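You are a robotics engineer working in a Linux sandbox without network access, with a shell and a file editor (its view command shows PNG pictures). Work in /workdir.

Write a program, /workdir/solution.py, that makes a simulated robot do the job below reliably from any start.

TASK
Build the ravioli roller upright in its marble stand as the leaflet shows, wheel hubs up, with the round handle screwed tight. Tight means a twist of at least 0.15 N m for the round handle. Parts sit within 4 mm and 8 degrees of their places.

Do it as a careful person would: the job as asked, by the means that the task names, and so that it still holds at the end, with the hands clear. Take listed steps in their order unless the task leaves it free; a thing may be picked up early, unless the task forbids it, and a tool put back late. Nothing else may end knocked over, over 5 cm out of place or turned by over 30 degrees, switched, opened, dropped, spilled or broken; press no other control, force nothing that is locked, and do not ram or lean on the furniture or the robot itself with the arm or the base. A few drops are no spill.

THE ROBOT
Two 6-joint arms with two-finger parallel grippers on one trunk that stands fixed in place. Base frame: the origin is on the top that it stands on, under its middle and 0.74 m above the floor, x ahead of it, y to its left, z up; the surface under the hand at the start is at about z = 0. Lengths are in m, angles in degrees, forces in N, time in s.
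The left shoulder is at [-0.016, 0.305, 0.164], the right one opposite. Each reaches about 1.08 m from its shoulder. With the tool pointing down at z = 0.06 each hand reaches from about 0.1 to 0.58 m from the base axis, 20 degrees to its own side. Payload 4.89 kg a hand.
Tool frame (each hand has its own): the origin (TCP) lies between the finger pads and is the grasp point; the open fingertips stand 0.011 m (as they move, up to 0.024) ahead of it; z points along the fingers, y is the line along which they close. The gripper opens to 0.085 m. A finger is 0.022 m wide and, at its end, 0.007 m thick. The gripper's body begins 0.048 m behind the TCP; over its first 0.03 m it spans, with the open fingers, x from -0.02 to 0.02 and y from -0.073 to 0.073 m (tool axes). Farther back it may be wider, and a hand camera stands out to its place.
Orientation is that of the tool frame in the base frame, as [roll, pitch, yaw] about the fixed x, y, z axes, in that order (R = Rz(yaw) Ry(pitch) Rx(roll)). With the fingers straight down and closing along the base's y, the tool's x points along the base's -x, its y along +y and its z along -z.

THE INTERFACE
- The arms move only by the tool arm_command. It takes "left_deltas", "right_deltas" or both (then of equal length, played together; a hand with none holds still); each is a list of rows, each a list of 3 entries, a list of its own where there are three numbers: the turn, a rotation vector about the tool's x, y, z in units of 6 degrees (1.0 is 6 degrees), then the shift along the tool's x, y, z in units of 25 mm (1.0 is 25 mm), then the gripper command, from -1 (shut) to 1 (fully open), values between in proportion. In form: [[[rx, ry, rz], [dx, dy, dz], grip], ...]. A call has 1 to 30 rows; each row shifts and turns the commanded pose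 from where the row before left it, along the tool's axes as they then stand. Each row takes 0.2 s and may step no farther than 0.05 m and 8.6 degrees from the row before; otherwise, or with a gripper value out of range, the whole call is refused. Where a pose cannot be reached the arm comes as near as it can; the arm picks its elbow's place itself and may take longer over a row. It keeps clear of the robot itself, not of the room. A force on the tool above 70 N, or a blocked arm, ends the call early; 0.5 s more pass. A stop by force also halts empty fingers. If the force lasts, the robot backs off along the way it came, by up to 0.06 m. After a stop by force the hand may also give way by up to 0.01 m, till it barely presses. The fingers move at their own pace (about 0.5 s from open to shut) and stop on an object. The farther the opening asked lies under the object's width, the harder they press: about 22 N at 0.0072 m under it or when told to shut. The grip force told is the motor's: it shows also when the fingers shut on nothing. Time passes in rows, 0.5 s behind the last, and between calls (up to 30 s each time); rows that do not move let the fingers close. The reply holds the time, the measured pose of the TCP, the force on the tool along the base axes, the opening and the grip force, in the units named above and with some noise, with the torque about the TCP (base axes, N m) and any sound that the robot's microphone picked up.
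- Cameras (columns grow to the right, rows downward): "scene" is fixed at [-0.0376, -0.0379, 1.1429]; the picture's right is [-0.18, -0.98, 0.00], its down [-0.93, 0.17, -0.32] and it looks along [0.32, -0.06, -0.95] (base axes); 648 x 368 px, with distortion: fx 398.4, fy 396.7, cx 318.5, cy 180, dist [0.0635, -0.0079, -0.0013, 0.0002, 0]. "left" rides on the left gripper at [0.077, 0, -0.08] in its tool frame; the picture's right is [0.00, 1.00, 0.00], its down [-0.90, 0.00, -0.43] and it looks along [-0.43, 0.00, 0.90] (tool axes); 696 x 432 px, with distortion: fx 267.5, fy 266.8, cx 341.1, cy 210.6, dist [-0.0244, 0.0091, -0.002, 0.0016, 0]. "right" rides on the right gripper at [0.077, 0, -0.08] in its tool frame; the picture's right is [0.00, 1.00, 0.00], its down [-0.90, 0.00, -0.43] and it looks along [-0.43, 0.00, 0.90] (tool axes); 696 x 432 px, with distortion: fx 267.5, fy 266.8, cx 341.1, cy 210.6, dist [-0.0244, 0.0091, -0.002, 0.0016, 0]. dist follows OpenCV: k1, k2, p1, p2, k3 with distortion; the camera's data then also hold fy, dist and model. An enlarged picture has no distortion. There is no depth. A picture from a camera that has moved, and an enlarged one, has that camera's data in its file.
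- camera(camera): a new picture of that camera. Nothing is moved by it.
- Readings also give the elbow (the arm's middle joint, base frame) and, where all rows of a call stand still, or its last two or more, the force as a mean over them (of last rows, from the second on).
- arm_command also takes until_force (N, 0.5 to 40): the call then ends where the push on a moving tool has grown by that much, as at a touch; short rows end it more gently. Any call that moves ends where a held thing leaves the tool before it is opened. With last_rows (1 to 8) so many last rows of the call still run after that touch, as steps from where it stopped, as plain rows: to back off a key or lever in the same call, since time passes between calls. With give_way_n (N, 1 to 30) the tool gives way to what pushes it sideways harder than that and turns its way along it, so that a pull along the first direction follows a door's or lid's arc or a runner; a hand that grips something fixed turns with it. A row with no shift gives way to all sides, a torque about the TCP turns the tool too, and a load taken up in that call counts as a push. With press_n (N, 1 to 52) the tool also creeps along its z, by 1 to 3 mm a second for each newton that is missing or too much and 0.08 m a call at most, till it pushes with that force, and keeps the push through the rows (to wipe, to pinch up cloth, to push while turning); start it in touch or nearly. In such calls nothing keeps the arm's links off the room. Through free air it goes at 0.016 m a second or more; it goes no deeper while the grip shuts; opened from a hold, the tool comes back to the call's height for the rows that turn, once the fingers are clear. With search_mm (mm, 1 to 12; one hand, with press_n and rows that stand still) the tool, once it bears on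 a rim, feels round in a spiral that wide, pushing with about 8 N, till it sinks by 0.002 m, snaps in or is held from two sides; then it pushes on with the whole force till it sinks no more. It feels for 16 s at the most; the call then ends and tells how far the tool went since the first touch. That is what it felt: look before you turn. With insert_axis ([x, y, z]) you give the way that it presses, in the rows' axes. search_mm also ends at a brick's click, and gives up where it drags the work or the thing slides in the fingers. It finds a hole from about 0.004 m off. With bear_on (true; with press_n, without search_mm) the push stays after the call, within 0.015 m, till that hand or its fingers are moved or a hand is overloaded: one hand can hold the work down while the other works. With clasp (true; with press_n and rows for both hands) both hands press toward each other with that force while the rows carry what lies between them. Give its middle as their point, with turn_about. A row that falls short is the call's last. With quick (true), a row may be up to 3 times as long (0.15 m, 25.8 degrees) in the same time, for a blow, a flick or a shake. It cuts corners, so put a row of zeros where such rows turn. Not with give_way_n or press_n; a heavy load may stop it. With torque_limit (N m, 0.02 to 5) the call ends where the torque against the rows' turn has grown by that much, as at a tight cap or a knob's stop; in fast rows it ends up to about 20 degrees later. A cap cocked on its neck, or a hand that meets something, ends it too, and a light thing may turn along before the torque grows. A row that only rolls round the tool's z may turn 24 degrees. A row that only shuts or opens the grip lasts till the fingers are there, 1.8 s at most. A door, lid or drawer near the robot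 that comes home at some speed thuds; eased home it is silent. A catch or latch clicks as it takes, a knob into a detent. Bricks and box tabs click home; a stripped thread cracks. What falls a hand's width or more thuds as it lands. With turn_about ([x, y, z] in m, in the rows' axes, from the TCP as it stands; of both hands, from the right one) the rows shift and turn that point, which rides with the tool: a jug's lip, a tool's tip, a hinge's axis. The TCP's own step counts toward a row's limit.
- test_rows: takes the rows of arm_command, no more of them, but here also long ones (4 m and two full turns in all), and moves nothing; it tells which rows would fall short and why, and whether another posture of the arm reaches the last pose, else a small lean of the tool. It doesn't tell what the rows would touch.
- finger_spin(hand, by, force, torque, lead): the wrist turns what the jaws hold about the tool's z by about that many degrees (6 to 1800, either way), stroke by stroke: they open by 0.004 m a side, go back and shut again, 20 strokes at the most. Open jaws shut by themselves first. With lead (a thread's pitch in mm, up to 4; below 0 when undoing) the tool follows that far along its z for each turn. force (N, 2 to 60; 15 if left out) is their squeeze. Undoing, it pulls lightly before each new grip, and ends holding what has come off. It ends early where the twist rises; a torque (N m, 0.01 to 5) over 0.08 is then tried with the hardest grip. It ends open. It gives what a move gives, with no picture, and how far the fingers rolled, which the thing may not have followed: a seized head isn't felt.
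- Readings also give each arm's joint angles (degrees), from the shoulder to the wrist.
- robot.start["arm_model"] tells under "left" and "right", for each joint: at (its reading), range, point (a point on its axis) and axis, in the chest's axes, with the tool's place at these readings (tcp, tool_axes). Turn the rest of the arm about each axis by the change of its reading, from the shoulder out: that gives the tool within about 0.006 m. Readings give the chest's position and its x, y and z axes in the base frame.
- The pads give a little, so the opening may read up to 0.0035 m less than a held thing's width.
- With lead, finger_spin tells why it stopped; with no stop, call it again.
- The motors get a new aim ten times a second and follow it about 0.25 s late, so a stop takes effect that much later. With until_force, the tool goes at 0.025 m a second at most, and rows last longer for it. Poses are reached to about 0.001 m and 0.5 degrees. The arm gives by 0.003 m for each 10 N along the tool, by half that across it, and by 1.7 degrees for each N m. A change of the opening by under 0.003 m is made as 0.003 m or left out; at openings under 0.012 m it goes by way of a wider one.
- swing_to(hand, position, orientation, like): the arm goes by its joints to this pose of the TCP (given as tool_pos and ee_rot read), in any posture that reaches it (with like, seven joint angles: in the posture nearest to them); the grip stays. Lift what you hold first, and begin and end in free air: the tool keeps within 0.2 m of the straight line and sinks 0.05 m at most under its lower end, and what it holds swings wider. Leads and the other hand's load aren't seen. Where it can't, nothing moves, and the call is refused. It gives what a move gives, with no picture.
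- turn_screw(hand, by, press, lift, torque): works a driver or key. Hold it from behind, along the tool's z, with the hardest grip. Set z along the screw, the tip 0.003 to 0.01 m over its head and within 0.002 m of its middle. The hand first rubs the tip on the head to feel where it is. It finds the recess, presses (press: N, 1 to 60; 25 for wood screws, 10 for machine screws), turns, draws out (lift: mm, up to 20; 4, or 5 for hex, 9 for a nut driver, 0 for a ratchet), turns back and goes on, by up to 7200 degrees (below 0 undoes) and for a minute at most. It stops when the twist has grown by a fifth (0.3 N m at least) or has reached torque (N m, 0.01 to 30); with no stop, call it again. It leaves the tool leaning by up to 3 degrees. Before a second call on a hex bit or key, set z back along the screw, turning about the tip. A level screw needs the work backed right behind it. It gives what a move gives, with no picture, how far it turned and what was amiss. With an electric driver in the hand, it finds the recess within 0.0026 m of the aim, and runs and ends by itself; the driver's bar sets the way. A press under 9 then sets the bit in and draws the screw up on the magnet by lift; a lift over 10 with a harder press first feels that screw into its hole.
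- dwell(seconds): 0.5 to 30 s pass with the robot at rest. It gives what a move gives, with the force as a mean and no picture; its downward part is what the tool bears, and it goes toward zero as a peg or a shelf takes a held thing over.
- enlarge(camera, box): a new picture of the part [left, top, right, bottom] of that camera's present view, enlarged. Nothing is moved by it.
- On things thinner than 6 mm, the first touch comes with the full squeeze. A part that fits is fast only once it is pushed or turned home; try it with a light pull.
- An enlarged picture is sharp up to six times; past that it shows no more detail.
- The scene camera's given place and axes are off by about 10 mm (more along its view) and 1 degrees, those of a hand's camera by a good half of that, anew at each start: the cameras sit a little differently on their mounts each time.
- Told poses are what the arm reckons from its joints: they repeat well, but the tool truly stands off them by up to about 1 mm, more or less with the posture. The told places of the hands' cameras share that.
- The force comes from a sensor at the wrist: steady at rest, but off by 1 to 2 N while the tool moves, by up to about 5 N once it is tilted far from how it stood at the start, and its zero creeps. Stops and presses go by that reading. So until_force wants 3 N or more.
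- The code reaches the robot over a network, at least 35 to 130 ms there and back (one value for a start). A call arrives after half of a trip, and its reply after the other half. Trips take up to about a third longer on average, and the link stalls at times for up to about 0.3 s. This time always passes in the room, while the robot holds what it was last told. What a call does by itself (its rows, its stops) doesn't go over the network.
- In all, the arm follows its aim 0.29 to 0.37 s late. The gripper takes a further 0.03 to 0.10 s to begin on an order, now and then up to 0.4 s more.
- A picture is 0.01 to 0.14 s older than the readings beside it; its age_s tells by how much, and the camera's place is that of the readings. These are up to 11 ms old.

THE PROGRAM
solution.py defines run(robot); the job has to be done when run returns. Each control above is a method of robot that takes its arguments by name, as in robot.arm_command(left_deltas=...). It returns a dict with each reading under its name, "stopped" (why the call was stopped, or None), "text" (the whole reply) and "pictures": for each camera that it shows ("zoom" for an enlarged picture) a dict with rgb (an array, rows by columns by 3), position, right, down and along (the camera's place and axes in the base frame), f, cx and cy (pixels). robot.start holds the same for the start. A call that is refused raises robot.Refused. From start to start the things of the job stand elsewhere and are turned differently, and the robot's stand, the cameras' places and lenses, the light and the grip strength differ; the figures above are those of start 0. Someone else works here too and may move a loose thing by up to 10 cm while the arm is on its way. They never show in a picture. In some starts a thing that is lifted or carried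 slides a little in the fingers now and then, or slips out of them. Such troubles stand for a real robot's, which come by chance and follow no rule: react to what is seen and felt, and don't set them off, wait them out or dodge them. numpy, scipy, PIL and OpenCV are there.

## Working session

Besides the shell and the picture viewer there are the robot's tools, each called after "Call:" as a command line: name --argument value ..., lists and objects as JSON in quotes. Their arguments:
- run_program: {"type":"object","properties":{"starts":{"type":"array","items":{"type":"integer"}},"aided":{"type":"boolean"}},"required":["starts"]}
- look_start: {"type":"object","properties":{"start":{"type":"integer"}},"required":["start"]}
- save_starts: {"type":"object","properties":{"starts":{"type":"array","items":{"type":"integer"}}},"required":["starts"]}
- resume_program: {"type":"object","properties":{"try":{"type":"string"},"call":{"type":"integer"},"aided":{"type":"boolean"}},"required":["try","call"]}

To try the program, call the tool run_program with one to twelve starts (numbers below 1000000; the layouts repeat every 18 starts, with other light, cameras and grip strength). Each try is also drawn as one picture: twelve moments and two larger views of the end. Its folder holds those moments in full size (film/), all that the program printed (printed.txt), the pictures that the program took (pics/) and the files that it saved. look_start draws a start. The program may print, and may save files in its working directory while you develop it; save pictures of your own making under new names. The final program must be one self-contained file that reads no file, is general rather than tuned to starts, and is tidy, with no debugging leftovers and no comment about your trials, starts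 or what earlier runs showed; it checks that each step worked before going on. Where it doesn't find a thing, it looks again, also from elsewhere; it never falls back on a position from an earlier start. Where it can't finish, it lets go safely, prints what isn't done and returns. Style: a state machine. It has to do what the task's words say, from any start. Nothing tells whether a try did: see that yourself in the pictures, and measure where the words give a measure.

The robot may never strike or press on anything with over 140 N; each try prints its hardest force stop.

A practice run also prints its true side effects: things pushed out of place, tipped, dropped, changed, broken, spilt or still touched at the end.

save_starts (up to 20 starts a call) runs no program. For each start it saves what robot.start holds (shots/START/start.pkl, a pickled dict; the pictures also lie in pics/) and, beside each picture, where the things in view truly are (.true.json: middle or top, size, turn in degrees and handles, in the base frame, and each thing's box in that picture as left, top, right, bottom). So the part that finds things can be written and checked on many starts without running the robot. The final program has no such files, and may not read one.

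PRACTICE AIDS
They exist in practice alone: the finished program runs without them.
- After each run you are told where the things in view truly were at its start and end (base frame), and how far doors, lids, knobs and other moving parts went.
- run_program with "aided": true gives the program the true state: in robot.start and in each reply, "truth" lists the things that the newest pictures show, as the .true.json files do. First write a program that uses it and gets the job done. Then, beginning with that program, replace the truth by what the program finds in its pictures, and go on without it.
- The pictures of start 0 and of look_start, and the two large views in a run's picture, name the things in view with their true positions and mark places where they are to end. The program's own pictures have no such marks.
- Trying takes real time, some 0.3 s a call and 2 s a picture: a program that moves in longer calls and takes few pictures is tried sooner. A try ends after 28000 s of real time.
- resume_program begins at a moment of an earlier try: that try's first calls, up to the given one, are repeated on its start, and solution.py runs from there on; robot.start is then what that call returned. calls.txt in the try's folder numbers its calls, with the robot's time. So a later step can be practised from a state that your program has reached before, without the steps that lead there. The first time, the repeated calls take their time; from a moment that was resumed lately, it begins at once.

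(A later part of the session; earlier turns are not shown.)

```bash
cd /workdir && cat src/40_grasp.py
```

```text
# ---------------------------------------------------------------- choosing grips

Grip = namedtuple("Grip", "lean in_hand width")     # in_hand: the part's pose in the tool frame
Pick = namedtuple("Pick", "arm part grip tool way_in joints cost")
Place = namedtuple("Place", "target way_out joints cost")

FINGER_PLAY = 0.012
APPROACH = 0.06
HOVER = 0.025
AZIMUTHS = np.arange(0, 360, 10)


def make_grip(lean, x, back, height, width):
    """The part's axis, at that height, crosses the pads at x and so far back from their tips."""
    R = tool_axes(0, lean).T
    return Grip(lean, Pose(np.array([x, 0, fingertip(width) - back]) - height * R[:, 2], R), width)


def standing_grip(lean, corner, width):
    """From above, down to the corner's height: the more the hand leans, the nearer to that corner."""
    x = -0.0095 * np.clip(lean / 45, -1, 1)
    return make_grip(lean, x, 0, corner + (0.011 - abs(x)) * abs(np.sin(np.radians(lean))), width)


def lying_grip(lean, height, width, depth):
    """Across a lying part, with the fingertips reaching that deep under its axis."""
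    slant = np.radians(abs(lean) - 90)
    return make_grip(lean, 0, (depth - 0.011 * abs(np.sin(slant))) / np.cos(slant), height, width)


def is_lying(part):
    return abs(part.pose.z[2]) < 0.6


def grips_for(part, standing_leans, lying_leans):
    width = part.shape.width
    if part.kind == "axle":
        return [lying_grip(lean, height, width, 0.008) for height in (0.057, 0.048) for lean in lying_leans]
    if is_lying(part) and part.kind != "wheel":
        middle, play = (0.040, 0.012) if part.kind == "handle" else (part.shape.height / 2, 0.0055)
        return [lying_grip(lean, middle + aside, width, depth) for lean in lying_leans
                for aside, depth in ((0, 0.009), (0, 0.005), (play, 0.008), (-play, 0.008))]
    corners = {"wheel": (0.005,), "short": (0.0028, 0.006), "long": (0.006, 0.016), "handle": (0.040,)}[part.kind]
    return [standing_grip(lean, corner, width) for corner in corners for lean in standing_leans]


def building_grips(part):
    """Grips with which a part can be put in its place: the rod has to pass in front of the hand's camera."""
    if part.kind == "handle":
        return grips_for(part, (0,), ())
    return grips_for(part, (53, 59), (62, 72, 82) if part.kind == "axle" else (53, 59))


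def righting_grips(part):
    """Grips with which a part can be stood upright on the board."""
    return [] if part.kind == "axle" else grips_for(part, (20, 0, 30, 40, -20, -35), (50, 60, 40, -45))


def shifting_grips(part):
    """Grips with which a lying part can be laid elsewhere: across it, or by the two ends of a spacer."""
    grips = grips_for(part, (), (90, -90, 75, 105, -75, -105, 120, -120))
    if grips and part.kind in ("long", "short"):
        across = lying_grip(-90, part.shape.height / 2, part.shape.height, 0)
        grips.append(across._replace(in_hand=Pose().spun(90) @ across.in_hand))
    return grips


def lying_poses(pose, rolls):
    return [Pose(pose.p, axes_along(pose.z)).spun(side + roll) for side in (180, 0) for roll in rolls]


def like_poses(part):
    """All the poses in which the part would lie just as it does."""
    poses = [part.pose]
    if part.kind in ("long", "short"):
        poses.append(part.pose @ Pose([0, 0, part.shape.height], about(EYE[0], 180)))
    if is_lying(part):
        rolls = (0,) if part.kind == "axle" else (0, -12, 12, -25, 25, -38, 38)
        return [like for pose in poses for like in lying_poses(pose, rolls)]
    upright = max(poses, key=lambda pose: pose.z[2])
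    return [Pose(upright.p, axes_along(upright.z)).spun(azimuth) for azimuth in AZIMUTHS]


def posture_cost(joints):
    """Prefers postures that are far from the joints' limits."""
    spare = np.minimum(joints - JOINT_LOW, JOINT_HIGH - joints)
    return (np.clip(1 - spare / 35, 0, 1) ** 2).sum(-1) + np.abs(joints[..., 5]) / 400


def free_strokes(arm, strokes, grip, solids):
    """Of lists of tool poses, the free ones: number, joints, and the room that is left above the floors."""
    spheres = hand_spheres(grip.width + FINGER_PLAY)
    joints = inverse(arm.hand, [pose for stroke in strokes for pose in stroke]).reshape(len(strokes), -1, 6)
    numbers = np.nonzero(np.nan_to_num(np.abs(np.diff(joints, axis=1)), nan=360).max((1, 2)) < 45)[0]
    rooms = np.zeros(len(strokes))
    for subset, poses in ((arm.scene.floors, slice(1)), (solids, slice(1)), (solids, slice(None))):
        if len(numbers):
            kept = [solid for solid in subset if subset is not solids or solid not in arm.scene.floors]
            room = clearance(arm.hand, joints[numbers, poses].reshape(-1, 6), spheres, kept)
            rooms[numbers] = room.reshape(len(numbers), -1).min(1)
            numbers = numbers[rooms[numbers] > 0.5 * MM]
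    return [(number, joints[number], rooms[number]) for number in numbers]


def find_picks(arms, part, grips, without=()):
    """The ways to take a part where it is, the best first."""
    picks = []
    for arm, (rank, grip) in itertools.product(arms, enumerate(grips)):
        tools = [pose @ grip.in_hand.inverse() for pose in like_poses(part)]
        options = [(tool, way) for tool in tools for way in (UP, unit(0.4 * UP - tool.z)) if tool.z[2] < -0.2]
        strokes = [[tool.shifted(way * APPROACH * t) for t in (0, 0.15, 0.4, 0.7, 1)] for tool, way in options]
        for k, joints, room in free_strokes(arm, strokes, grip, arm.obstacles((part, *without))) if options else ():
            tool, way = options[k]
            cost = (posture_cost(joints).max() + 4 * max(1 - room / 0.015, 0) ** 2 + 1.5 * rank / len(grips)
                    + 4 * abs(tool.R[2, 1]) + (1 - way[2]) + np.linalg.norm(tool.p - arm_base(arm.hand))
                    + 2 * sum(gap < 0.015 and angle < 25 for gap, angle in map(tool.gap, arm.failed_grasps)))
            picks.append(Pick(arm, part, grip, tool, way, joints[-1], cost))
    return sorted(picks, key=lambda pick: pick.cost)


def find_places(arm, part, grip, targets, rise):
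    """The ways to bring a part straight down to one of these poses and to get clear, the best first."""
    tools = [target @ grip.in_hand.inverse() for target in targets]
    ways = [unit(0.3 * UP - tool.z) * APPROACH for tool in tools]
    strokes = [[tool.shifted(UP * rise * t) for t in (0, 0.25, 0.5, 0.75, 1)] for tool in tools]
    strokes = [stroke[:1] + [tool.shifted(way * t) for t in (0.3, 1, 0.5)] + stroke[1:]
               for stroke, tool, way in zip(strokes, tools, ways)]
    places = [Place(targets[k], ways[k], joints[-1], posture_cost(joints).max() + 3 * max(1 - room / 0.02, 0) ** 2
                    + joint_distance(joints[-1], arm.joints) / 200)
              for k, joints, room in free_strokes(arm, strokes, grip, arm.obstacles((part,)))]
    return sorted(places, key=lambda place: place.cost)


def building_places(arm, part, grip):
    seat = arm.scene.seat()
    if part.kind == "axle":
        return find_places(arm, part, grip, [seat.spun(side) for side in (0, 90, 180, 270)],
                           STAND_TOP + HOVER - SOCKET_FLOOR)
    return find_places(arm, part, grip, [seat.spun(azimuth) for azimuth in AZIMUTHS], TIP_HEIGHT + HOVER - seat.p[2])


def building_pick(arms, part):
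    """The best pick after which the part can be put in its place, or None."""
    return next((pick for pick in distinct(find_picks(arms, part, building_grips(part)))
                 if building_places(pick.arm, part, pick.grip)), None)


def distinct(picks):
    """The best pick for each arm and grip."""
    best = {}
    for pick in picks:
        best.setdefault((pick.arm, id(pick.grip)), pick)
    return list(best.values())


def free_spots(scene, part):
    """Points on the board that are far from other things and from each other, the best first."""
    flat = grid(0.31, 0.02)
    points = scene.board.apply(flat[(np.abs(flat[:, :2]) < BOARD_HALF - 0.04).all(1)] + UP * BOARD_TOP)
    others = scene.things([part]) + scene.clutter + scene.zones()
    room = np.min([solid.distance(points + UP * 0.005) for solid in others], 0)
    merit = np.minimum(room, 0.09) - 0.1 * np.abs(points[:, 0] - 0.33) - 0.05 * np.abs(np.abs(points[:, 1]) - 0.15)
    spots = []
    for k in np.argsort(-merit):
        if room[k] > 0.04 and all(np.linalg.norm(points[k] - spot) > 0.05 for spot in spots):
            spots.append(points[k])
    return spots[:8]


def resting_places(arm, part, grip, lying):
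    """Ways to set the part down on free spots, spot by spot."""
    for spot in free_spots(arm.scene, part):
        if lying:
            middle = spot + UP * part.shape.width / 2
            ways = [about(UP, azimuth) @ EYE[0] for azimuth in AZIMUTHS[::3]]
            feet = [Pose(middle - way * part.shape.height / 2, axes_along(way)) for way in ways]
            targets = [lying_poses(foot, (0,))[int(grip.lean < 0)] for foot in feet]
            others = arm.scene.things([part]) + arm.scene.clutter + arm.scene.zones()
            load = part.spheres()[:, :3]
            targets = [target for target in targets if (arm.scene.support(target.apply(load)) == BOARD_TOP).all()
                       and min(solid.distance(target.apply(load)).min() for solid in others) > 0.025]
        else:
            targets = [Pose(spot).spun(azimuth) for azimuth in AZIMUTHS[::2]]
        if targets:
            yield from find_places(arm, part, grip, targets, 0.045)[:None if lying else 1]


def staging_plan(arms, part):
    """A pick and a place after which the part is easier to take, or None."""
    def then_easy(target, lying):
        moved = Part(part.kind, target)
        grips = building_grips(moved) + (righting_grips(moved)[:1] if lying else [])
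        return any(pick.cost < 3 for pick in find_picks(arms, moved, grips[:2], [part]))

    for grips, lying in ((righting_grips(part), False), (shifting_grips(part), True)):
        for pick in distinct(find_picks(arms, part, grips))[:5]:
            for place in resting_places(pick.arm, part, pick.grip, lying):
                if then_easy(place.target, lying):
                    return pick, place
    return None
```

```bash
cd /workdir && cat src/50_find.py
```

```text
# ---------------------------------------------------------------- finding the board and the stand

FLAT = (10, 10, 0.01, 0.01, 0.01, 10)       # leeway of a thing that can only slide and spin on its support


def looking_down(point, height, azimuth, lean=25.5):
    """The tool pose that has the camera at this height straight over a point."""
    R = tool_axes(azimuth, lean)
    return Pose(np.array([point[0], point[1], height]) - R @ CAMERA_MOUNT.p, R)


def level_cells(step, half, height):
    """A square of points on a level, so many steps to each side."""
    cells = np.stack(np.meshgrid(*[np.arange(-half, half + 1)] * 2), -1) * step
    return np.dstack([cells, np.full(cells.shape[:2], height)])


def refit(views, figure, pose, reach):
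    """A flat thing's pose, found anew near where it was, or None."""
    pose = search(views, figure, [pose.spun(degrees) for degrees in (0, -2, 2)], grid(reach, reach / 10), reach / 12)[0]
    pose = refine(views, figure, pose, pose.p, FLAT, reach / 4)
    return pose if edge_score(views, figure, pose) > 0.35 else None


def locate_board(view):
    """The board is the rectangle that takes in the most of what is bluish and the least of anything else."""
    cells = level_cells(0.008, 100, BOARD_TOP)
    blue = np.clip((-view.sample(view.colours[0], cells) - 0.06) / 0.12, -0.4, 1)
    blue *= view.shows(cells.reshape(-1, 3)).reshape(blue.shape)
    best, board = 0, None
    for degrees in range(-90, 90, 3):
        R = about(UP, degrees)
        shape = (np.abs(level_cells(0.008, 45, 0) @ R)[..., :2] < BOARD_HALF).all(-1)
        sums = cv2.filter2D(blue, -1, shape / shape.sum(), borderType=cv2.BORDER_CONSTANT)
        if sums.max() > best:
            best, board = sums.max(), Pose(cells.reshape(-1, 3)[sums.argmax()] * [1, 1, 0], R)
    return refit([view], BOARD_FIGURE, board, 0.03) if best > 0.3 else None


def locate_stand(view, board):
    shifts = grid(0.31, 0.004)
    shifts = shifts[(np.abs(shifts[:, :2]) < BOARD_HALF - 0.02).all(1)] @ board.R.T
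    fits = search([view], STAND_FIGURE, [board.spun(degrees) for degrees in range(0, 90, 5)], shifts, 0.003)
    stand = refine([view], STAND_FIGURE, fits[0], fits[0].p, FLAT, 0.008)
    return stand if edge_score([view], STAND_FIGURE, stand) > 0.45 else None


# ---------------------------------------------------------------- calibrating a camera

def calibration_postures(arm):
    """Six postures that see the marble from all the sides that the arm can reach."""
    postures = []
    for lean, height in ((50, 0.25), (15, 0.28)):
        poses = []
        for number, azimuth in enumerate(AZIMUTHS):
            aside = about(UP, azimuth) @ ([0, 0, 0] if lean > 30 else [-0.03, 0.07 * (-1) ** (number // 2), 0])
            poses.append(looking_down(arm.scene.stand.p + aside, height, azimuth, lean))
        joints = inverse(arm.hand, poses)
        joints = joints[clearance(arm.hand, joints, arm.spheres(), arm.obstacles()) > 0.015]
        if len(joints) >= 3:
            joints = joints[np.argsort(joints[:, 5] * (1 if postures else -1))]
            postures += list(joints[[len(joints) // 8, len(joints) // 2, -1 - len(joints) // 8]])
    return postures


def marble_marks(view, stand):
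    """Marks in the marble's pattern: their places, their rays in the camera's axes and their descriptions."""
    step, half = 0.0003, 205
    cells = level_cells(step, half, STAND_TOP)
    points = stand.apply(cells)
    light = np.log(view.sample(view.balanced(1.0).mean(2), points))
    pattern = np.clip(128 + 300 * (light - cv2.GaussianBlur(light, (0, 0), 20)), 0, 255).astype(np.uint8)
    usable = view.shows(points.reshape(-1, 3)).reshape(light.shape) & (np.abs(cells[..., :2]).max(2) > 0.018)
    keys, descriptions = cv2.SIFT_create(600).detectAndCompute(
        pattern, cv2.erode(usable.astype(np.uint8), None, iterations=12))
    places = stand.apply(np.array([[*(np.array(key.pt) - half) * step, STAND_TOP] for key in keys]).reshape(-1, 3))
    return places, view.camera.local(places), descriptions


def fit_mount(views, stand, mount):
    """The camera's place on the hand that makes the marble's marks agree in all views, or None."""
    marks = [marble_marks(view, stand) for view in views]
    pairs = []
    for (a, first), (b, second) in itertools.combinations(zip(views, marks), 2):
        if len(first[0]) and len(second[0]):
            matches = cv2.BFMatcher(crossCheck=True).match(first[2], second[2])
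            i, j = np.array([(match.queryIdx, match.trainIdx) for match in matches]).T
            near = np.linalg.norm(first[0][i] - second[0][j], axis=1) < 0.03
            if near.sum() >= 12:
                pairs.append(((a.tool, first[1][i[near]]), (b.tool, second[1][j[near]])))
    if len(pairs) < 5:
        return None

    def mounted(change):
        return mount @ Pose(change[:3] * 0.005, turn(change[3:6] * 0.012))

    def misfits(change):
        for pair in pairs:
            places = []
            for tool, rays in pair:
                camera = tool @ mounted(change)
                rays = rays @ camera.R.T
                places.append(camera.p + rays * (STAND_TOP + change[6] * 0.0005 - camera.p[2]) / rays[:, 2:])
            yield (places[0] - places[1])[:, :2] / MM

    change = np.zeros(7)
    for tolerance in (3.0, 1.5, 0.6):
        weights = [1 / (1 + (np.linalg.norm(gaps - np.median(gaps, 0), axis=1) / tolerance) ** 2) / len(gaps) ** 0.5
                   for gaps in misfits(change)]
        change = least_squares(lambda x: np.concatenate(
            [x] + [(gaps * weight[:, None]).ravel() * 4 for gaps, weight in zip(misfits(x), weights)]), change).x
    left = [np.median(np.linalg.norm(gaps, axis=1)) for gaps in misfits(change)]
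    return mounted(change) if max(left) < 2.5 else None


# ---------------------------------------------------------------- finding the parts

def resting_axes(kind):
    """The ways in which a part may be turned where it lies."""
    def tipped(tilt, step, span=360):
        return [about(UP, azimuth) @ about(EYE[1], tilt) for azimuth in range(0, span, step)]

    if kind == "wheel":
        return [EYE] + tipped(21, 45)
    if kind == "axle":
        return tipped(90, 5)
    if kind == "handle":
        return [EYE] + tipped(90, 12)
    return [EYE] + tipped(90, 15, 180)


def rested(part, eye, scene):
    """The part levelled if it is nearly so, and slid along the line of sight till it touches its support."""
    axis, middle = part.pose.z, part.middle
    levels = ((UP, 5 if part.kind == "wheel" else 25), (unit(axis * [1, 1, 0] + 1e-9), 10 if part.kind == "axle" else 5))
    level = next((way for way, play in levels if angle_between(axis, way) < play), None)
    R = part.pose.R if level is None else axes_along(level)
    pose = Pose(middle - R[:, 2] * np.linalg.norm(middle - part.pose.p), R)
    points = pose.apply(FIGURES[part.kind].bulk)
    lowest = points[points[:, 2].argmin()]
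    rise = scene.support(lowest if level is None else middle) - lowest[2] + (part.kind == "wheel") * RIM_HEIGHT
    return Part(part.kind, pose.shifted((eye - middle) / (eye - middle)[2] * rise)), level is not None


def fit_part(view, part, scene):
    figure = FIGURES[part.kind]
    for reach in (0.005, 0.003, 0.0015):
        if reach < 0.005:
            part, level = rested(part, view.camera.p, scene)
        free = reach > 0.002 or not level
        leeway = (10, 10, 2, 8, 8, 10) if free else FLAT
        part = Part(part.kind, refine([view], figure, part.pose, part.middle, leeway, reach))
    return part


def likeness(view, part, others=False):
    """How well the picture agrees with a part in edges, outline and colour, up to about 2."""
    warmth, hue = view.colours
    pixel = view.pixel_size(part.middle)
    warm = np.clip((warmth - np.clip(np.percentile(warmth[::4, ::4], 70), -0.12, 0.15) - 0.08) / 0.14, 0, 1)
    closed = cv2.morphologyEx(warm, cv2.MORPH_CLOSE, None, iterations=int(0.003 / pixel) + 1)
    bulk = part.pose.apply(FIGURES[part.kind].bulk)
    inside = view.cover(bulk)
    around = view.cover(bulk, 0.003 / pixel) & ~inside & ~np.asarray(others)
    rows, columns = (index[::7] for index in np.nonzero(inside))
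    if len(rows) < 10:
        return 0.0
    shown = view.shows(view.on_level(np.column_stack([columns, rows]), bulk[:, 2].max()))
    inside = rows[shown], columns[shown]
    if (warm[inside] > 0.5).sum() < 10 or shown.mean() < 0.4:
        return 0.0
    off_hue = abs(np.median(hue[inside][warm[inside] > 0.5]) - part.shape.hue)
    return (edge_score([view], FIGURES[part.kind], part.pose) + closed[inside].mean()
            - warm[around].sum() / (around.sum() + 1) - 3 * max(off_hue - 0.06, 0))


def explained(view, parts, grown):
    mask = np.zeros(view.rgb.shape[:2], bool)
    for part in parts:
        if view.camera.local(part.middle)[2] > 0.03:
            mask |= view.cover(part.pose.apply(FIGURES[part.kind].bulk), grown / view.pixel_size(part.middle) + 2)
    return mask


def identify(view, point, scene, others):
    """The part that shows where the point does, or None."""
    eye, fits = view.camera.p, []
    for kind in SHAPES:
        guesses = []
        for R in resting_axes(kind):
            centred = Pose(point - R @ Part(kind, Pose()).middle, R)
            guesses.append(rested(Part(kind, centred), eye, scene)[0].pose)
        reach = 0.012 if kind in ("long", "short") else 0.027
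        for pose in search([view], FIGURES[kind], guesses, grid(reach, 0.0015), 0.001)[:3]:
            fits.append(fit_part(view, Part(kind, pose), scene))
    mask = explained(view, others, MM)
    scores = [likeness(view, part, mask) * (part.solids()[0].distance(point) < 0.02) for part in fits]
    return fits[np.argmax(scores)] if max(scores) > 1.2 else None


def warm_spots(view, scene):
    """Radius and place of each warm patch that no known thing accounts for, the largest first."""
    warmth, hue = view.colours
    shade = cv2.medianBlur(np.clip(warmth * 128 + 128, 0, 255).astype(np.uint8), 61) / 128 - 1
    warm = (warmth > np.clip(shade + 0.22, 0.16, 0.4)) & (hue > 0.3)
    warm = cv2.morphologyEx(warm.astype(np.uint8), cv2.MORPH_CLOSE, None, iterations=2)
    contours, _ = cv2.findContours(warm, cv2.RETR_EXTERNAL, cv2.CHAIN_APPROX_SIMPLE)
    warm = cv2.fillPoly(warm, contours, 1) & ~explained(view, scene.loose + scene.built, 0.003)
    depth = cv2.distanceTransform(warm.astype(np.uint8), cv2.DIST_L2, 5)
    count, labels = cv2.connectedComponents(warm.astype(np.uint8))
    spots = []
    for label in range(1, count):
        rows, columns = np.nonzero(labels == label)
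        deep = depth[rows, columns]
        core = np.column_stack([columns, rows])[deep > 0.7 * deep.max()]
        pixel = core[np.linalg.norm(core - core.mean(0), axis=1).argmin()]
        point = view.on_level(pixel, 0.01 + scene.support(view.on_level(pixel, 0.02)))
        radius = deep.max() * view.pixel_size(point)
        known = scene.zones() + (scene.clutter if radius < 0.0065 else [])
        clear = min(solid.distance(point) for solid in known) > 0
        if 0.0025 < radius < 0.05 and clear and np.hypot(*point[:2]) < 0.8 and view.shows(point[None] + UP * 0.003)[0]:
            spots.append((radius, point))
    return sorted(spots, key=lambda spot: -spot[0])


def is_gone(view, part):
    """Whether the picture plainly shows nothing where the part was."""
    bulk = part.pose.apply(FIGURES[part.kind].bulk)
    if not view.shows(bulk + UP * 0.003).all():
        return False
    return np.percentile(view.colours[0][view.cover(bulk)], 65) < 0.12


def note(scene, part):
    """Enters a part in the place of whatever was thought to be there."""
    scene.loose = [old for old in scene.loose if np.linalg.norm(old.middle - part.middle) > 0.016] + [part]
    scene.clutter = [solid for solid in scene.clutter if part.solids()[0].distance(solid.pose.p) > 0.004]


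def scan(arm, centre=None):
    """Brings the scene up to date with what the camera sees, everywhere or near a point."""
    scene = arm.scene
    view = arm.look(without=scene.loose)
    scene.loose = [part for part in scene.loose if not is_gone(view, part)]
    tried = []
    while True:
        spots = [(radius, point) for radius, point in warm_spots(view, scene)
                 if (centre is None or np.linalg.norm(point - centre) < 0.13)
                 and all(np.linalg.norm(point - old) > 0.01 for old in tried)]
        if not spots or len(tried) > 25:
            return view
        radius, point = spots[0]
        tried.append(point)
        close = arm.look(point, 0.06, without=scene.loose)
        part = identify(close, point, scene, scene.loose + scene.built)
        if part is not None:
            note(scene, part)
        elif np.percentile(close.sample(close.colours[0], (point + grid(0.005, MM))[None]), 80) > 0.3:
            scene.clutter = [solid for solid in scene.clutter if np.linalg.norm((solid.pose.p - point)[:2]) > 0.01]
            scene.clutter.append(Solid(Pose(point - UP * 0.01), (radius + 0.004, radius + 0.012)))


# ---------------------------------------------------------------- measuring before a part is put in place

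def fit_held(view, part, opening):
    """The pose of a held part, found near where it should be, or None."""
    tool, figure = view.tool, FIGURES[part.kind]
    pads = tool.apply([0, 0, fingertip(opening)])
    best, best_score = None, 0.43
    for reach, tilts in ((0.003, (0,)), (0.012, range(-24, 25, 6))):
        poses = [Pose(pads, about(tool.R[:, 1], tilt)) @ part.pose.shifted(-pads) for tilt in tilts]
        for guess in search([view], figure, poses, grid(reach, 0.0006, tool.R.T[::2]), 0.0005)[:3]:
            fit = refine([view], figure, guess, pads, (3, 0.5, 3, 1, 5, 0.7), 0.0015, tool.R)
            score = edge_score([view], figure, fit)
            if score > best_score + 0.02:
                best, best_score = fit, score
        if best_score > 0.6:
            break
    return best


def measure_held(arm):
    """Finds out how the part sits between the fingers."""
    arm.rest()
    part = Part(arm.held.kind, arm.pose @ arm.in_hand)
    view = arm.look(part.middle, 0.045 if part.kind in ("axle", "handle") else 0.034, [arm.held])
    pose = fit_held(view, part, arm.opening)
    if pose is None:
        raise Setback(f"the {part.shape.name} can't be made out between the fingers")
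    arm.in_hand = arm.pose.inverse() @ pose


def locate_tip(view, guess):
    """Where the tip of the rod is, or None."""
    view.screens = []
    tip = search([view], TIP_FIGURE, [Pose(guess)], grid(0.01, 0.0002), 0.00015)[0]
    tip = refine([view], TIP_FIGURE, tip, tip.p, (2, 2, 0.01, 0.01, 0.01, 0.01), 0.0006)
    return tip.p if edge_score([view], TIP_FIGURE, tip) > 0.35 else None


def side_postures(arm, part):
    """Postures from which the camera sees a part on the roller from the side, from well apart, the nearest first."""
    poses = []
    for azimuth in AZIMUTHS[::3]:
        R = tool_axes(azimuth, 70)
        poses.append(Pose(part.middle - R @ CAMERA_MOUNT.apply([0, 0, 0.2]), R))
    joints = inverse(arm.hand, poses)
    joints = joints[clearance(arm.hand, joints, hand_spheres(FULL_OPENING), arm.obstacles() + part.solids()) > 0.01]
    return sorted(joints, key=lambda q: joint_distance(q, arm.joints))


def locate_on_rod(view, part):
    """The pose of a part that should be on the roller, found at about its height, or None."""
    figure = FIGURES[part.kind]
    shifts = np.vstack([grid(0.003, 0.001) + UP * rise for rise in np.arange(-0.003, 0.012, 0.001)])
    pose = search([view], figure, [part.pose], shifts, 0.0005)[0]
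    pose = refine([view], figure, pose, pose.p, (1, 1, 3, 0.5, 0.5, 0.01), 0.0015)
    return pose if edge_score([view], figure, pose) > 0.4 else None
```

```bash
cd /workdir && cat src/80_job.py
```

```text
# ---------------------------------------------------------------- the job

class State(Enum):
    RAISE_HANDS = auto()
    FIND_STAND = auto()
    CALIBRATE = auto()
    SURVEY = auto()
    CHOOSE = auto()
    APPROACH = auto()
    GRASP = auto()
    SET_DOWN = auto()
    PLANT_AXLE = auto()
    THREAD = auto()
    TIGHTEN = auto()
    CHECK_SEAT = auto()
    RECOVER = auto()
    FINISH = auto()
    END = auto()


# Where the cameras look down from: hand, x, y, height, azimuth.
STATIONS = [("left", 0.42, 0.12, 0.5, 180), ("right", 0.42, -0.16, 0.5, 180), ("right", 0.22, 0.1, 0.5, 180),
            ("left", 0.22, -0.1, 0.5, 180), ("left", 0.3, 0.25, 0.42, 120), ("right", 0.3, -0.25, 0.42, 240),
            ("right", 0.46, -0.45, 0.5, 180), ("left", 0.46, 0.45, 0.5, 180), ("left", 0.1, 0.15, 0.4, 215),
            ("right", 0.1, -0.15, 0.4, 145)]
SIDESTEPS = [np.zeros(3)] * 2 + [about(UP, azimuth) @ [0.0015, 0, 0] for azimuth in range(0, 720, 144)]
SIGHT_PAST_BODY = np.array([0, 0, -0.032])          # points in the tool frame on free lines of sight
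SIGHT_PAST_HANDLE = np.array([0.058, 0, 0.02])
SEAT_PLAY = 0.0025
MOST_SETBACKS = 14          # for one part
MOST_STATES = 90            # for one part
TIGHTENING_TORQUE = 0.25


class Job:
    """Each state is the method of its name. It returns the next state, or raises Setback."""

    def __init__(self, robot):
        self.scene = Scene()
        readings = dict(robot.start)
        self.arms = [Arm(robot, hand, self.scene, readings) for hand in HANDS]
        self.arms[0].other, self.arms[1].other = self.arms[::-1]
        self.errors = (Setback, robot.Refused)
        self.arm = self.arms[0]     # the one at work
        self.pick = None            # how the present part is taken
        self.spot = None            # where it is to be set down, if not on the roller
        self.place = None           # where the hand is putting it, as long as the hand is not clear of there
        self.unseen = Counter()     # the parts that the last survey did not find
        self.tight = False
        self.setbacks = self.states = self.misses = 0

    def run(self):
        state = State.RAISE_HANDS
        while state is not State.END:
            self.states += 1
            if self.setbacks > MOST_SETBACKS or self.states > MOST_STATES:
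                state = State.FINISH
            try:
                state = getattr(self, state.name.lower())()
            except self.errors as setback:
                self.note_setback(setback)
                if state in (State.APPROACH, State.GRASP):
                    self.arm.failed_grasps.append(self.pick.tool)
                state = State.RECOVER

    def note_setback(self, reason):
        print(f"Setback: {reason}")
        self.setbacks += 1

    @property
    def due(self):
        """The kind of part that comes next."""
        return LEAFLET[len(self.scene.built)]

    def missing(self):
        return Counter(LEAFLET[len(self.scene.built):]) - Counter(part.kind for part in self.scene.loose)

    def next_state(self):
        if len(self.scene.built) == len(LEAFLET):
            return State.FINISH
        if self.scene.stand is None:
            return State.FIND_STAND
        if not all(arm.calibrated for arm in self.arms):
            return State.CALIBRATE
        if self.arm.held is None:
            return State.SURVEY if self.missing() - self.unseen else State.CHOOSE
        if self.spot:
            return State.SET_DOWN
        return State.PLANT_AXLE if self.due == "axle" else State.THREAD

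    # ------------------------------------------------------------ looking round

    def stations(self):
        """Brings a camera to one station after the other, beginning elsewhere after each setback."""
        start = self.setbacks % 4
        for hand, x, y, height, azimuth in STATIONS[start:] + STATIONS[:start]:
            arm = self.arms[HANDS.index(hand)]
            joints = inverse(hand, [looking_down((x, y), height, azimuth)])[0]
            if not arm.held and clearance(hand, joints, hand_spheres(FULL_OPENING), arm.obstacles())[0] > 0.005:
                arm.travel(joints)
                arm.grip(FULL_OPENING)
                view = arm.look(without=[self.scene.stand, *self.scene.built])
                arm.white = view.white = white_of(view.rgb)
                yield arm, view

    def raise_hands(self):
        for arm in self.arms:
            raised = Pose([*arm.pose.p[:2], max(arm.pose.p[2], 0.40)], arm.pose.R)
            arm.straight(raised, 0.04)
            arm.straight(raised.shifted(-EYE[0] * max(raised.p[0] - 0.48, 0)), 0.04)
        return State.FIND_STAND

    def find_stand(self):
        scene = self.scene
        for arm, view in self.stations():
            board = locate_board(view)
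            stand = board and locate_stand(view, board)
            if stand:
                scene.set_board(board)
                scene.set_stand(stand)
                if arm.calibrated and not scene.built:
                    scene.set_stand(refit(self.stand_views(arm), STAND_FIGURE, stand, 0.01) or stand)
                return self.next_state()
        raise Setback("the stand is not to be seen")

    def stand_views(self, arm):
        views = []
        for joints in calibration_postures(arm):
            arm.travel(joints)
            arm.rest()
            views.append(arm.look(self.scene.stand.p + UP * STAND_TOP, 0.085, [self.scene.stand]))
        return views

    def calibrate(self):
        scene = self.scene
        arm = next(arm for arm in self.arms if not arm.calibrated)
        views = self.stand_views(arm)
        mount = fit_mount(views, scene.stand, arm.mount)
        for view in views:
            view.camera = view.tool @ (mount or arm.mount)
        stand = mount and refit(views, STAND_FIGURE, scene.stand, 0.02)
        if not stand:
            self.note_setback(f"the {arm.hand} camera's views of the stand do not agree")
            return State.FIND_STAND
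        arm.mount, arm.calibrated = mount, True
        scene.set_stand(stand)
        return self.next_state()

    def survey(self):
        scene = self.scene
        for count, (arm, view) in enumerate(self.stations(), 1):
            if not scene.surveyed:
                scene.set_board(refit([view], BOARD_FIGURE, scene.board, 0.025) or scene.board)
            if edge_score([view], STAND_FIGURE, scene.stand) < 0.3:
                scene.set_stand(locate_stand(view, scene.board) or scene.stand)
            scan(arm)
            if not self.missing() and (scene.surveyed or count >= 2):
                break
        scene.surveyed, self.unseen = True, self.missing()
        if any(part.kind == self.due for part in scene.loose):
            return State.CHOOSE
        self.note_setback(f"no {SHAPES[self.due].name} lies in sight")
        return State.CHECK_SEAT

    # ------------------------------------------------------------ taking a part

    def choose(self):
        """Plans to build a part in, else to stage it, else to clear a neighbour out of its way."""
        parts = [part for part in self.scene.loose if part.kind == self.due]
        if not parts:
            return State.SURVEY
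        picks = [pick for pick in (building_pick(self.arms, part) for part in parts) if pick]
        if picks:
            self.pick, self.spot = min(picks, key=lambda pick: pick.cost), None
            return State.APPROACH
        gaps = {other: min(np.linalg.norm(other.middle - part.middle) for part in parts) for other in self.scene.loose}
        for part in sorted((other for other in gaps if gaps[other] < 0.12), key=gaps.get):
            plan = staging_plan(self.arms, part)
            if plan:
                self.pick, self.spot = plan
                return State.APPROACH
        for part in parts:
            self.scene.loose.remove(part)
        raise Setback(f"the {parts[0].shape.name} can't be taken where it is")

    def approach(self):
        """Goes near the part and looks at it and at its neighbours once more."""
        scene, pick = self.scene, self.pick
        arm = self.arm = pick.arm
        arm.grip(pick.grip.width + FINGER_PLAY)
        arm.travel(pick.joints)
        arm.rest()
        scene.loose.remove(pick.part)
        middle = pick.part.middle
        part = identify(arm.look(middle, 0.05), middle, scene, scene.loose + scene.built)
        if part:
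            note(scene, part)
        scan(arm, middle)
        if part not in scene.loose or part.kind != pick.part.kind:
            raise Setback(f"the {pick.part.shape.name} is not where it was")
        picks = [new for new in find_picks([arm], part, [pick.grip]) if new.way_in @ pick.way_in > 0.97
                 and np.less(new.tool.gap(pick.tool), (0.012, 12)).all()]
        if not picks:
            return State.CHOOSE
        self.pick = picks[0]
        return State.GRASP

    def grasp(self):
        arm, pick = self.arm, self.pick
        above = pick.tool.shifted(pick.way_in * APPROACH)
        arm.straight(above)
        arm.settle(pick.tool.shifted(pick.way_in * 0.03))
        arm.feel(pick.tool)
        if arm.pose.gap(pick.tool)[0] < 0.002:
            arm.settle(pick.tool)
            arm.grip(0)
        if not arm.has_hold(pick.grip.width):
            arm.grip(pick.grip.width + FINGER_PLAY)
            arm.straight(above)
            raise Setback(f"the fingers did not close on the {pick.part.shape.name}")
        arm.held, arm.in_hand = pick.part, pick.grip.in_hand
        self.scene.loose.remove(pick.part)
        arm.straight(above, 0.012)
        self.check_hold()
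        return self.next_state()

    def check_hold(self):
        if not self.arm.has_hold(self.pick.grip.width):
            raise Setback(f"the {self.pick.part.shape.name} slipped out of the fingers")

    # ------------------------------------------------------------ putting it somewhere

    def held_grip(self):
        return self.pick.grip._replace(in_hand=self.arm.in_hand)

    def any_spot(self):
        arm = self.arm
        lying = arm.held.kind == "axle" or abs(self.pick.grip.lean) > 62
        return next(resting_places(arm, arm.held, self.held_grip(), lying), None)

    def let_go(self):
        arm = self.arm
        arm.grip(self.pick.grip.width + FINGER_PLAY)
        arm.held = None
        arm.straight(arm.pose.shifted(self.place.way_out), 0.015)
        self.place = None

    def count_built(self):
        self.scene.built.append(Part(self.due, self.scene.seat()))
        self.setbacks = self.states = self.misses = 0
        for arm in self.arms:
            arm.failed_grasps.clear()

    def set_down(self):
        arm, part = self.arm, self.arm.held
        arm.travel(self.spot.joints)
        with suppress(Setback):
            measure_held(arm)
        self.place = self.spot
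        tool = self.spot.target @ arm.in_hand.inverse()
        arm.settle(tool.shifted(UP * 0.02))
        arm.feel(tool.shifted(-UP * 0.004), 4, 0.003)
        self.check_hold()
        if arm.pose.p[2] > tool.p[2] + 0.005:
            self.scene.clutter.append(Solid(Pose(self.spot.target.p), (0.02, 0.015)))
            self.spot = self.any_spot() or self.spot
            raise Setback(f"something lies where the {part.shape.name} was to be set down")
        self.scene.loose.append(Part(part.kind, self.spot.target))
        self.let_go()
        return State.CHOOSE

    def hover(self, sight):
        """Brings the held part over its place and measures it; the camera sees the place past the sight."""
        arm, part = self.arm, self.arm.held
        places = building_places(arm, part, self.held_grip())
        if not places:
            self.spot = self.any_spot()
            raise Setback(f"the {part.shape.name} can't be put in its place as it is held")
        place = places[self.misses // 2 * 3 % len(places)]
        above = tool_pose(arm.hand, place.joints)
        eye, ray = (above @ arm.mount).p, above.R @ (sight - arm.mount.p)
        goal = place.target.p * [1, 1, 0] + UP * (STAND_TOP if part.kind == "axle" else TIP_HEIGHT)
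        aside = inverse(arm.hand, [above.shifted(goal - eye - ray * (goal - eye)[2] / ray[2])])[0]
        arm.travel(aside if clearance(arm.hand, aside, arm.spheres(), arm.obstacles())[0] > 0.002 else place.joints)
        measure_held(arm)
        return place

    def feel_in(self, mouth, depth):
        """Lowers the held part's foot through a mouth till it is so deep in it; a little aside after misses."""
        arm = self.arm
        tool = mouth.shifted(SIDESTEPS[self.misses % len(SIDESTEPS)]) @ arm.in_hand.inverse()
        arm.straight(tool.shifted(UP * HOVER))
        arm.settle(tool.shifted(UP * 0.005))
        arm.feel(tool.shifted(-UP * 0.009), 5, 0.003)
        self.check_hold()
        if arm.pose.p[2] > tool.p[2] - depth:
            self.misses += 1
            raise Setback(f"the {arm.held.shape.name} did not go in")
        return tool

    def slide_down(self, tool):
        """Carries a part that has gone in down till it bears on its seat, easing it past what it catches on."""
        arm, seat = self.arm, self.scene.seat().p[2]
        for attempt in range(8):
            seated = tool.shifted(UP * (seat - (tool @ arm.in_hand).p[2]))
            touched = arm.feel(seated.shifted(-UP * 0.005), 6, 0.007)
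            self.check_hold()
            left = arm.pose.p[2] - seated.p[2]
            if touched and abs(left) < SEAT_PLAY:
                return
            if not touched or left < 0.012 or attempt >= 3:
                measure_held(arm)
                left = (arm.pose @ arm.in_hand).p[2] - seat
                seated = tool.shifted(UP * (arm.pose.p[2] - left - tool.p[2]))
                if abs(left) < SEAT_PLAY:
                    return
            if left > 0:
                arm.command([seated.shifted(about(UP, 60 * k) @ [MM * (k < 7), 0, left - 0.0004 * k])
                             for k in range(1, 8)])
        self.misses += 1
        raise Setback(f"the {arm.held.shape.name} does not come to its seat")

    def plant_axle(self):
        arm, scene = self.arm, self.scene
        place = self.hover(SIGHT_PAST_BODY)
        view = arm.look(scene.stand.p + UP * STAND_TOP, 0.1, [scene.stand])
        if edge_scores([view], STAND_FIGURE, scene.stand, grid(0.002, 0.0005), 0.0005).max() < 0.22:
            self.misses += 1
            self.note_setback("the stand is not where it was")
            return State.FIND_STAND
        self.place = place
        self.slide_down(self.feel_in(place.target.shifted(UP * (STAND_TOP - SOCKET_FLOOR)), 0.0015))
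        self.let_go()
        return State.CHECK_SEAT

    def thread(self):
        arm, scene = self.arm, self.scene
        is_handle = self.due == "handle"
        place = self.hover(SIGHT_PAST_HANDLE if is_handle else SIGHT_PAST_BODY)
        guess = scene.stand.p + UP * TIP_HEIGHT
        tip = locate_tip(arm.look(guess, 0.016, scene.built), guess)
        if tip is None:
            self.misses += 1
            self.note_setback("the tip of the rod is not where it was")
            return State.FIND_STAND
        self.place = place
        tool = self.feel_in(Pose(tip, place.target.R), 0.003 if is_handle else 0.004)
        if is_handle:
            return State.TIGHTEN
        self.slide_down(tool)
        self.count_built()
        self.let_go()
        return self.next_state()

    def tighten(self):
        arm = self.arm
        for _ in range(3):
            reply = arm.call("finger_spin", hand=arm.hand, by=1440, force=25, torque=TIGHTENING_TORQUE,
                             lead=THREAD_PITCH_MM)
            self.tight = "torque" in (reply["stopped"] or "")
            if self.tight:
                break
        self.let_go()
        return State.CHECK_SEAT

    def check_seat(self):
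        """Looks from the side whether the part that is due sits in its place."""
        scene, arm = self.scene, self.arm
        part = Part(self.due, scene.seat())
        for joints in side_postures(arm, part)[self.setbacks % 3:][:3]:
            arm.travel(joints)
            arm.grip(FULL_OPENING)
            pose = locate_on_rod(arm.look(part.middle, 0.06, scene.built[:1]), part)
            if pose and abs(pose.p[2] - part.pose.p[2]) < SEAT_PLAY and (self.tight or part.kind != "handle"):
                self.count_built()
                break
        return self.next_state()

    def recover(self):
        """Gets the hand clear of where it was putting a part, and finds out whether it still has the part."""
        arm = self.arm
        arm.rest()
        if arm.held and arm.has_hold(self.pick.grip.width):
            if self.place:
                height = tool_pose(arm.hand, self.place.joints).p[2]
                arm.straight(arm.pose.shifted(UP * max(height - arm.pose.p[2], 0)), 0.008)
                self.place = None
        elif self.place:
            on_roller = self.place is not self.spot
            self.let_go()
            if on_roller:
                return State.CHECK_SEAT
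        else:
            arm.held = None
        return self.next_state()

    def finish(self):
        """Puts down what is held, takes the hands out of the way and tells what is not done."""
        arm = self.arm
        with suppress(*self.errors):
            self.recover()
            self.spot = arm.held and self.any_spot()
            if self.spot:
                self.set_down()
        for arm in self.arms:
            with suppress(*self.errors):
                arm.park()
        left = [SHAPES[kind].name for kind in LEAFLET[len(self.scene.built):]]
        print(f"Not done: still to be fitted are {', '.join(left)}." if left else "The roller is built and tight.")
        return State.END


def run(robot):
    Job(robot).run()
```

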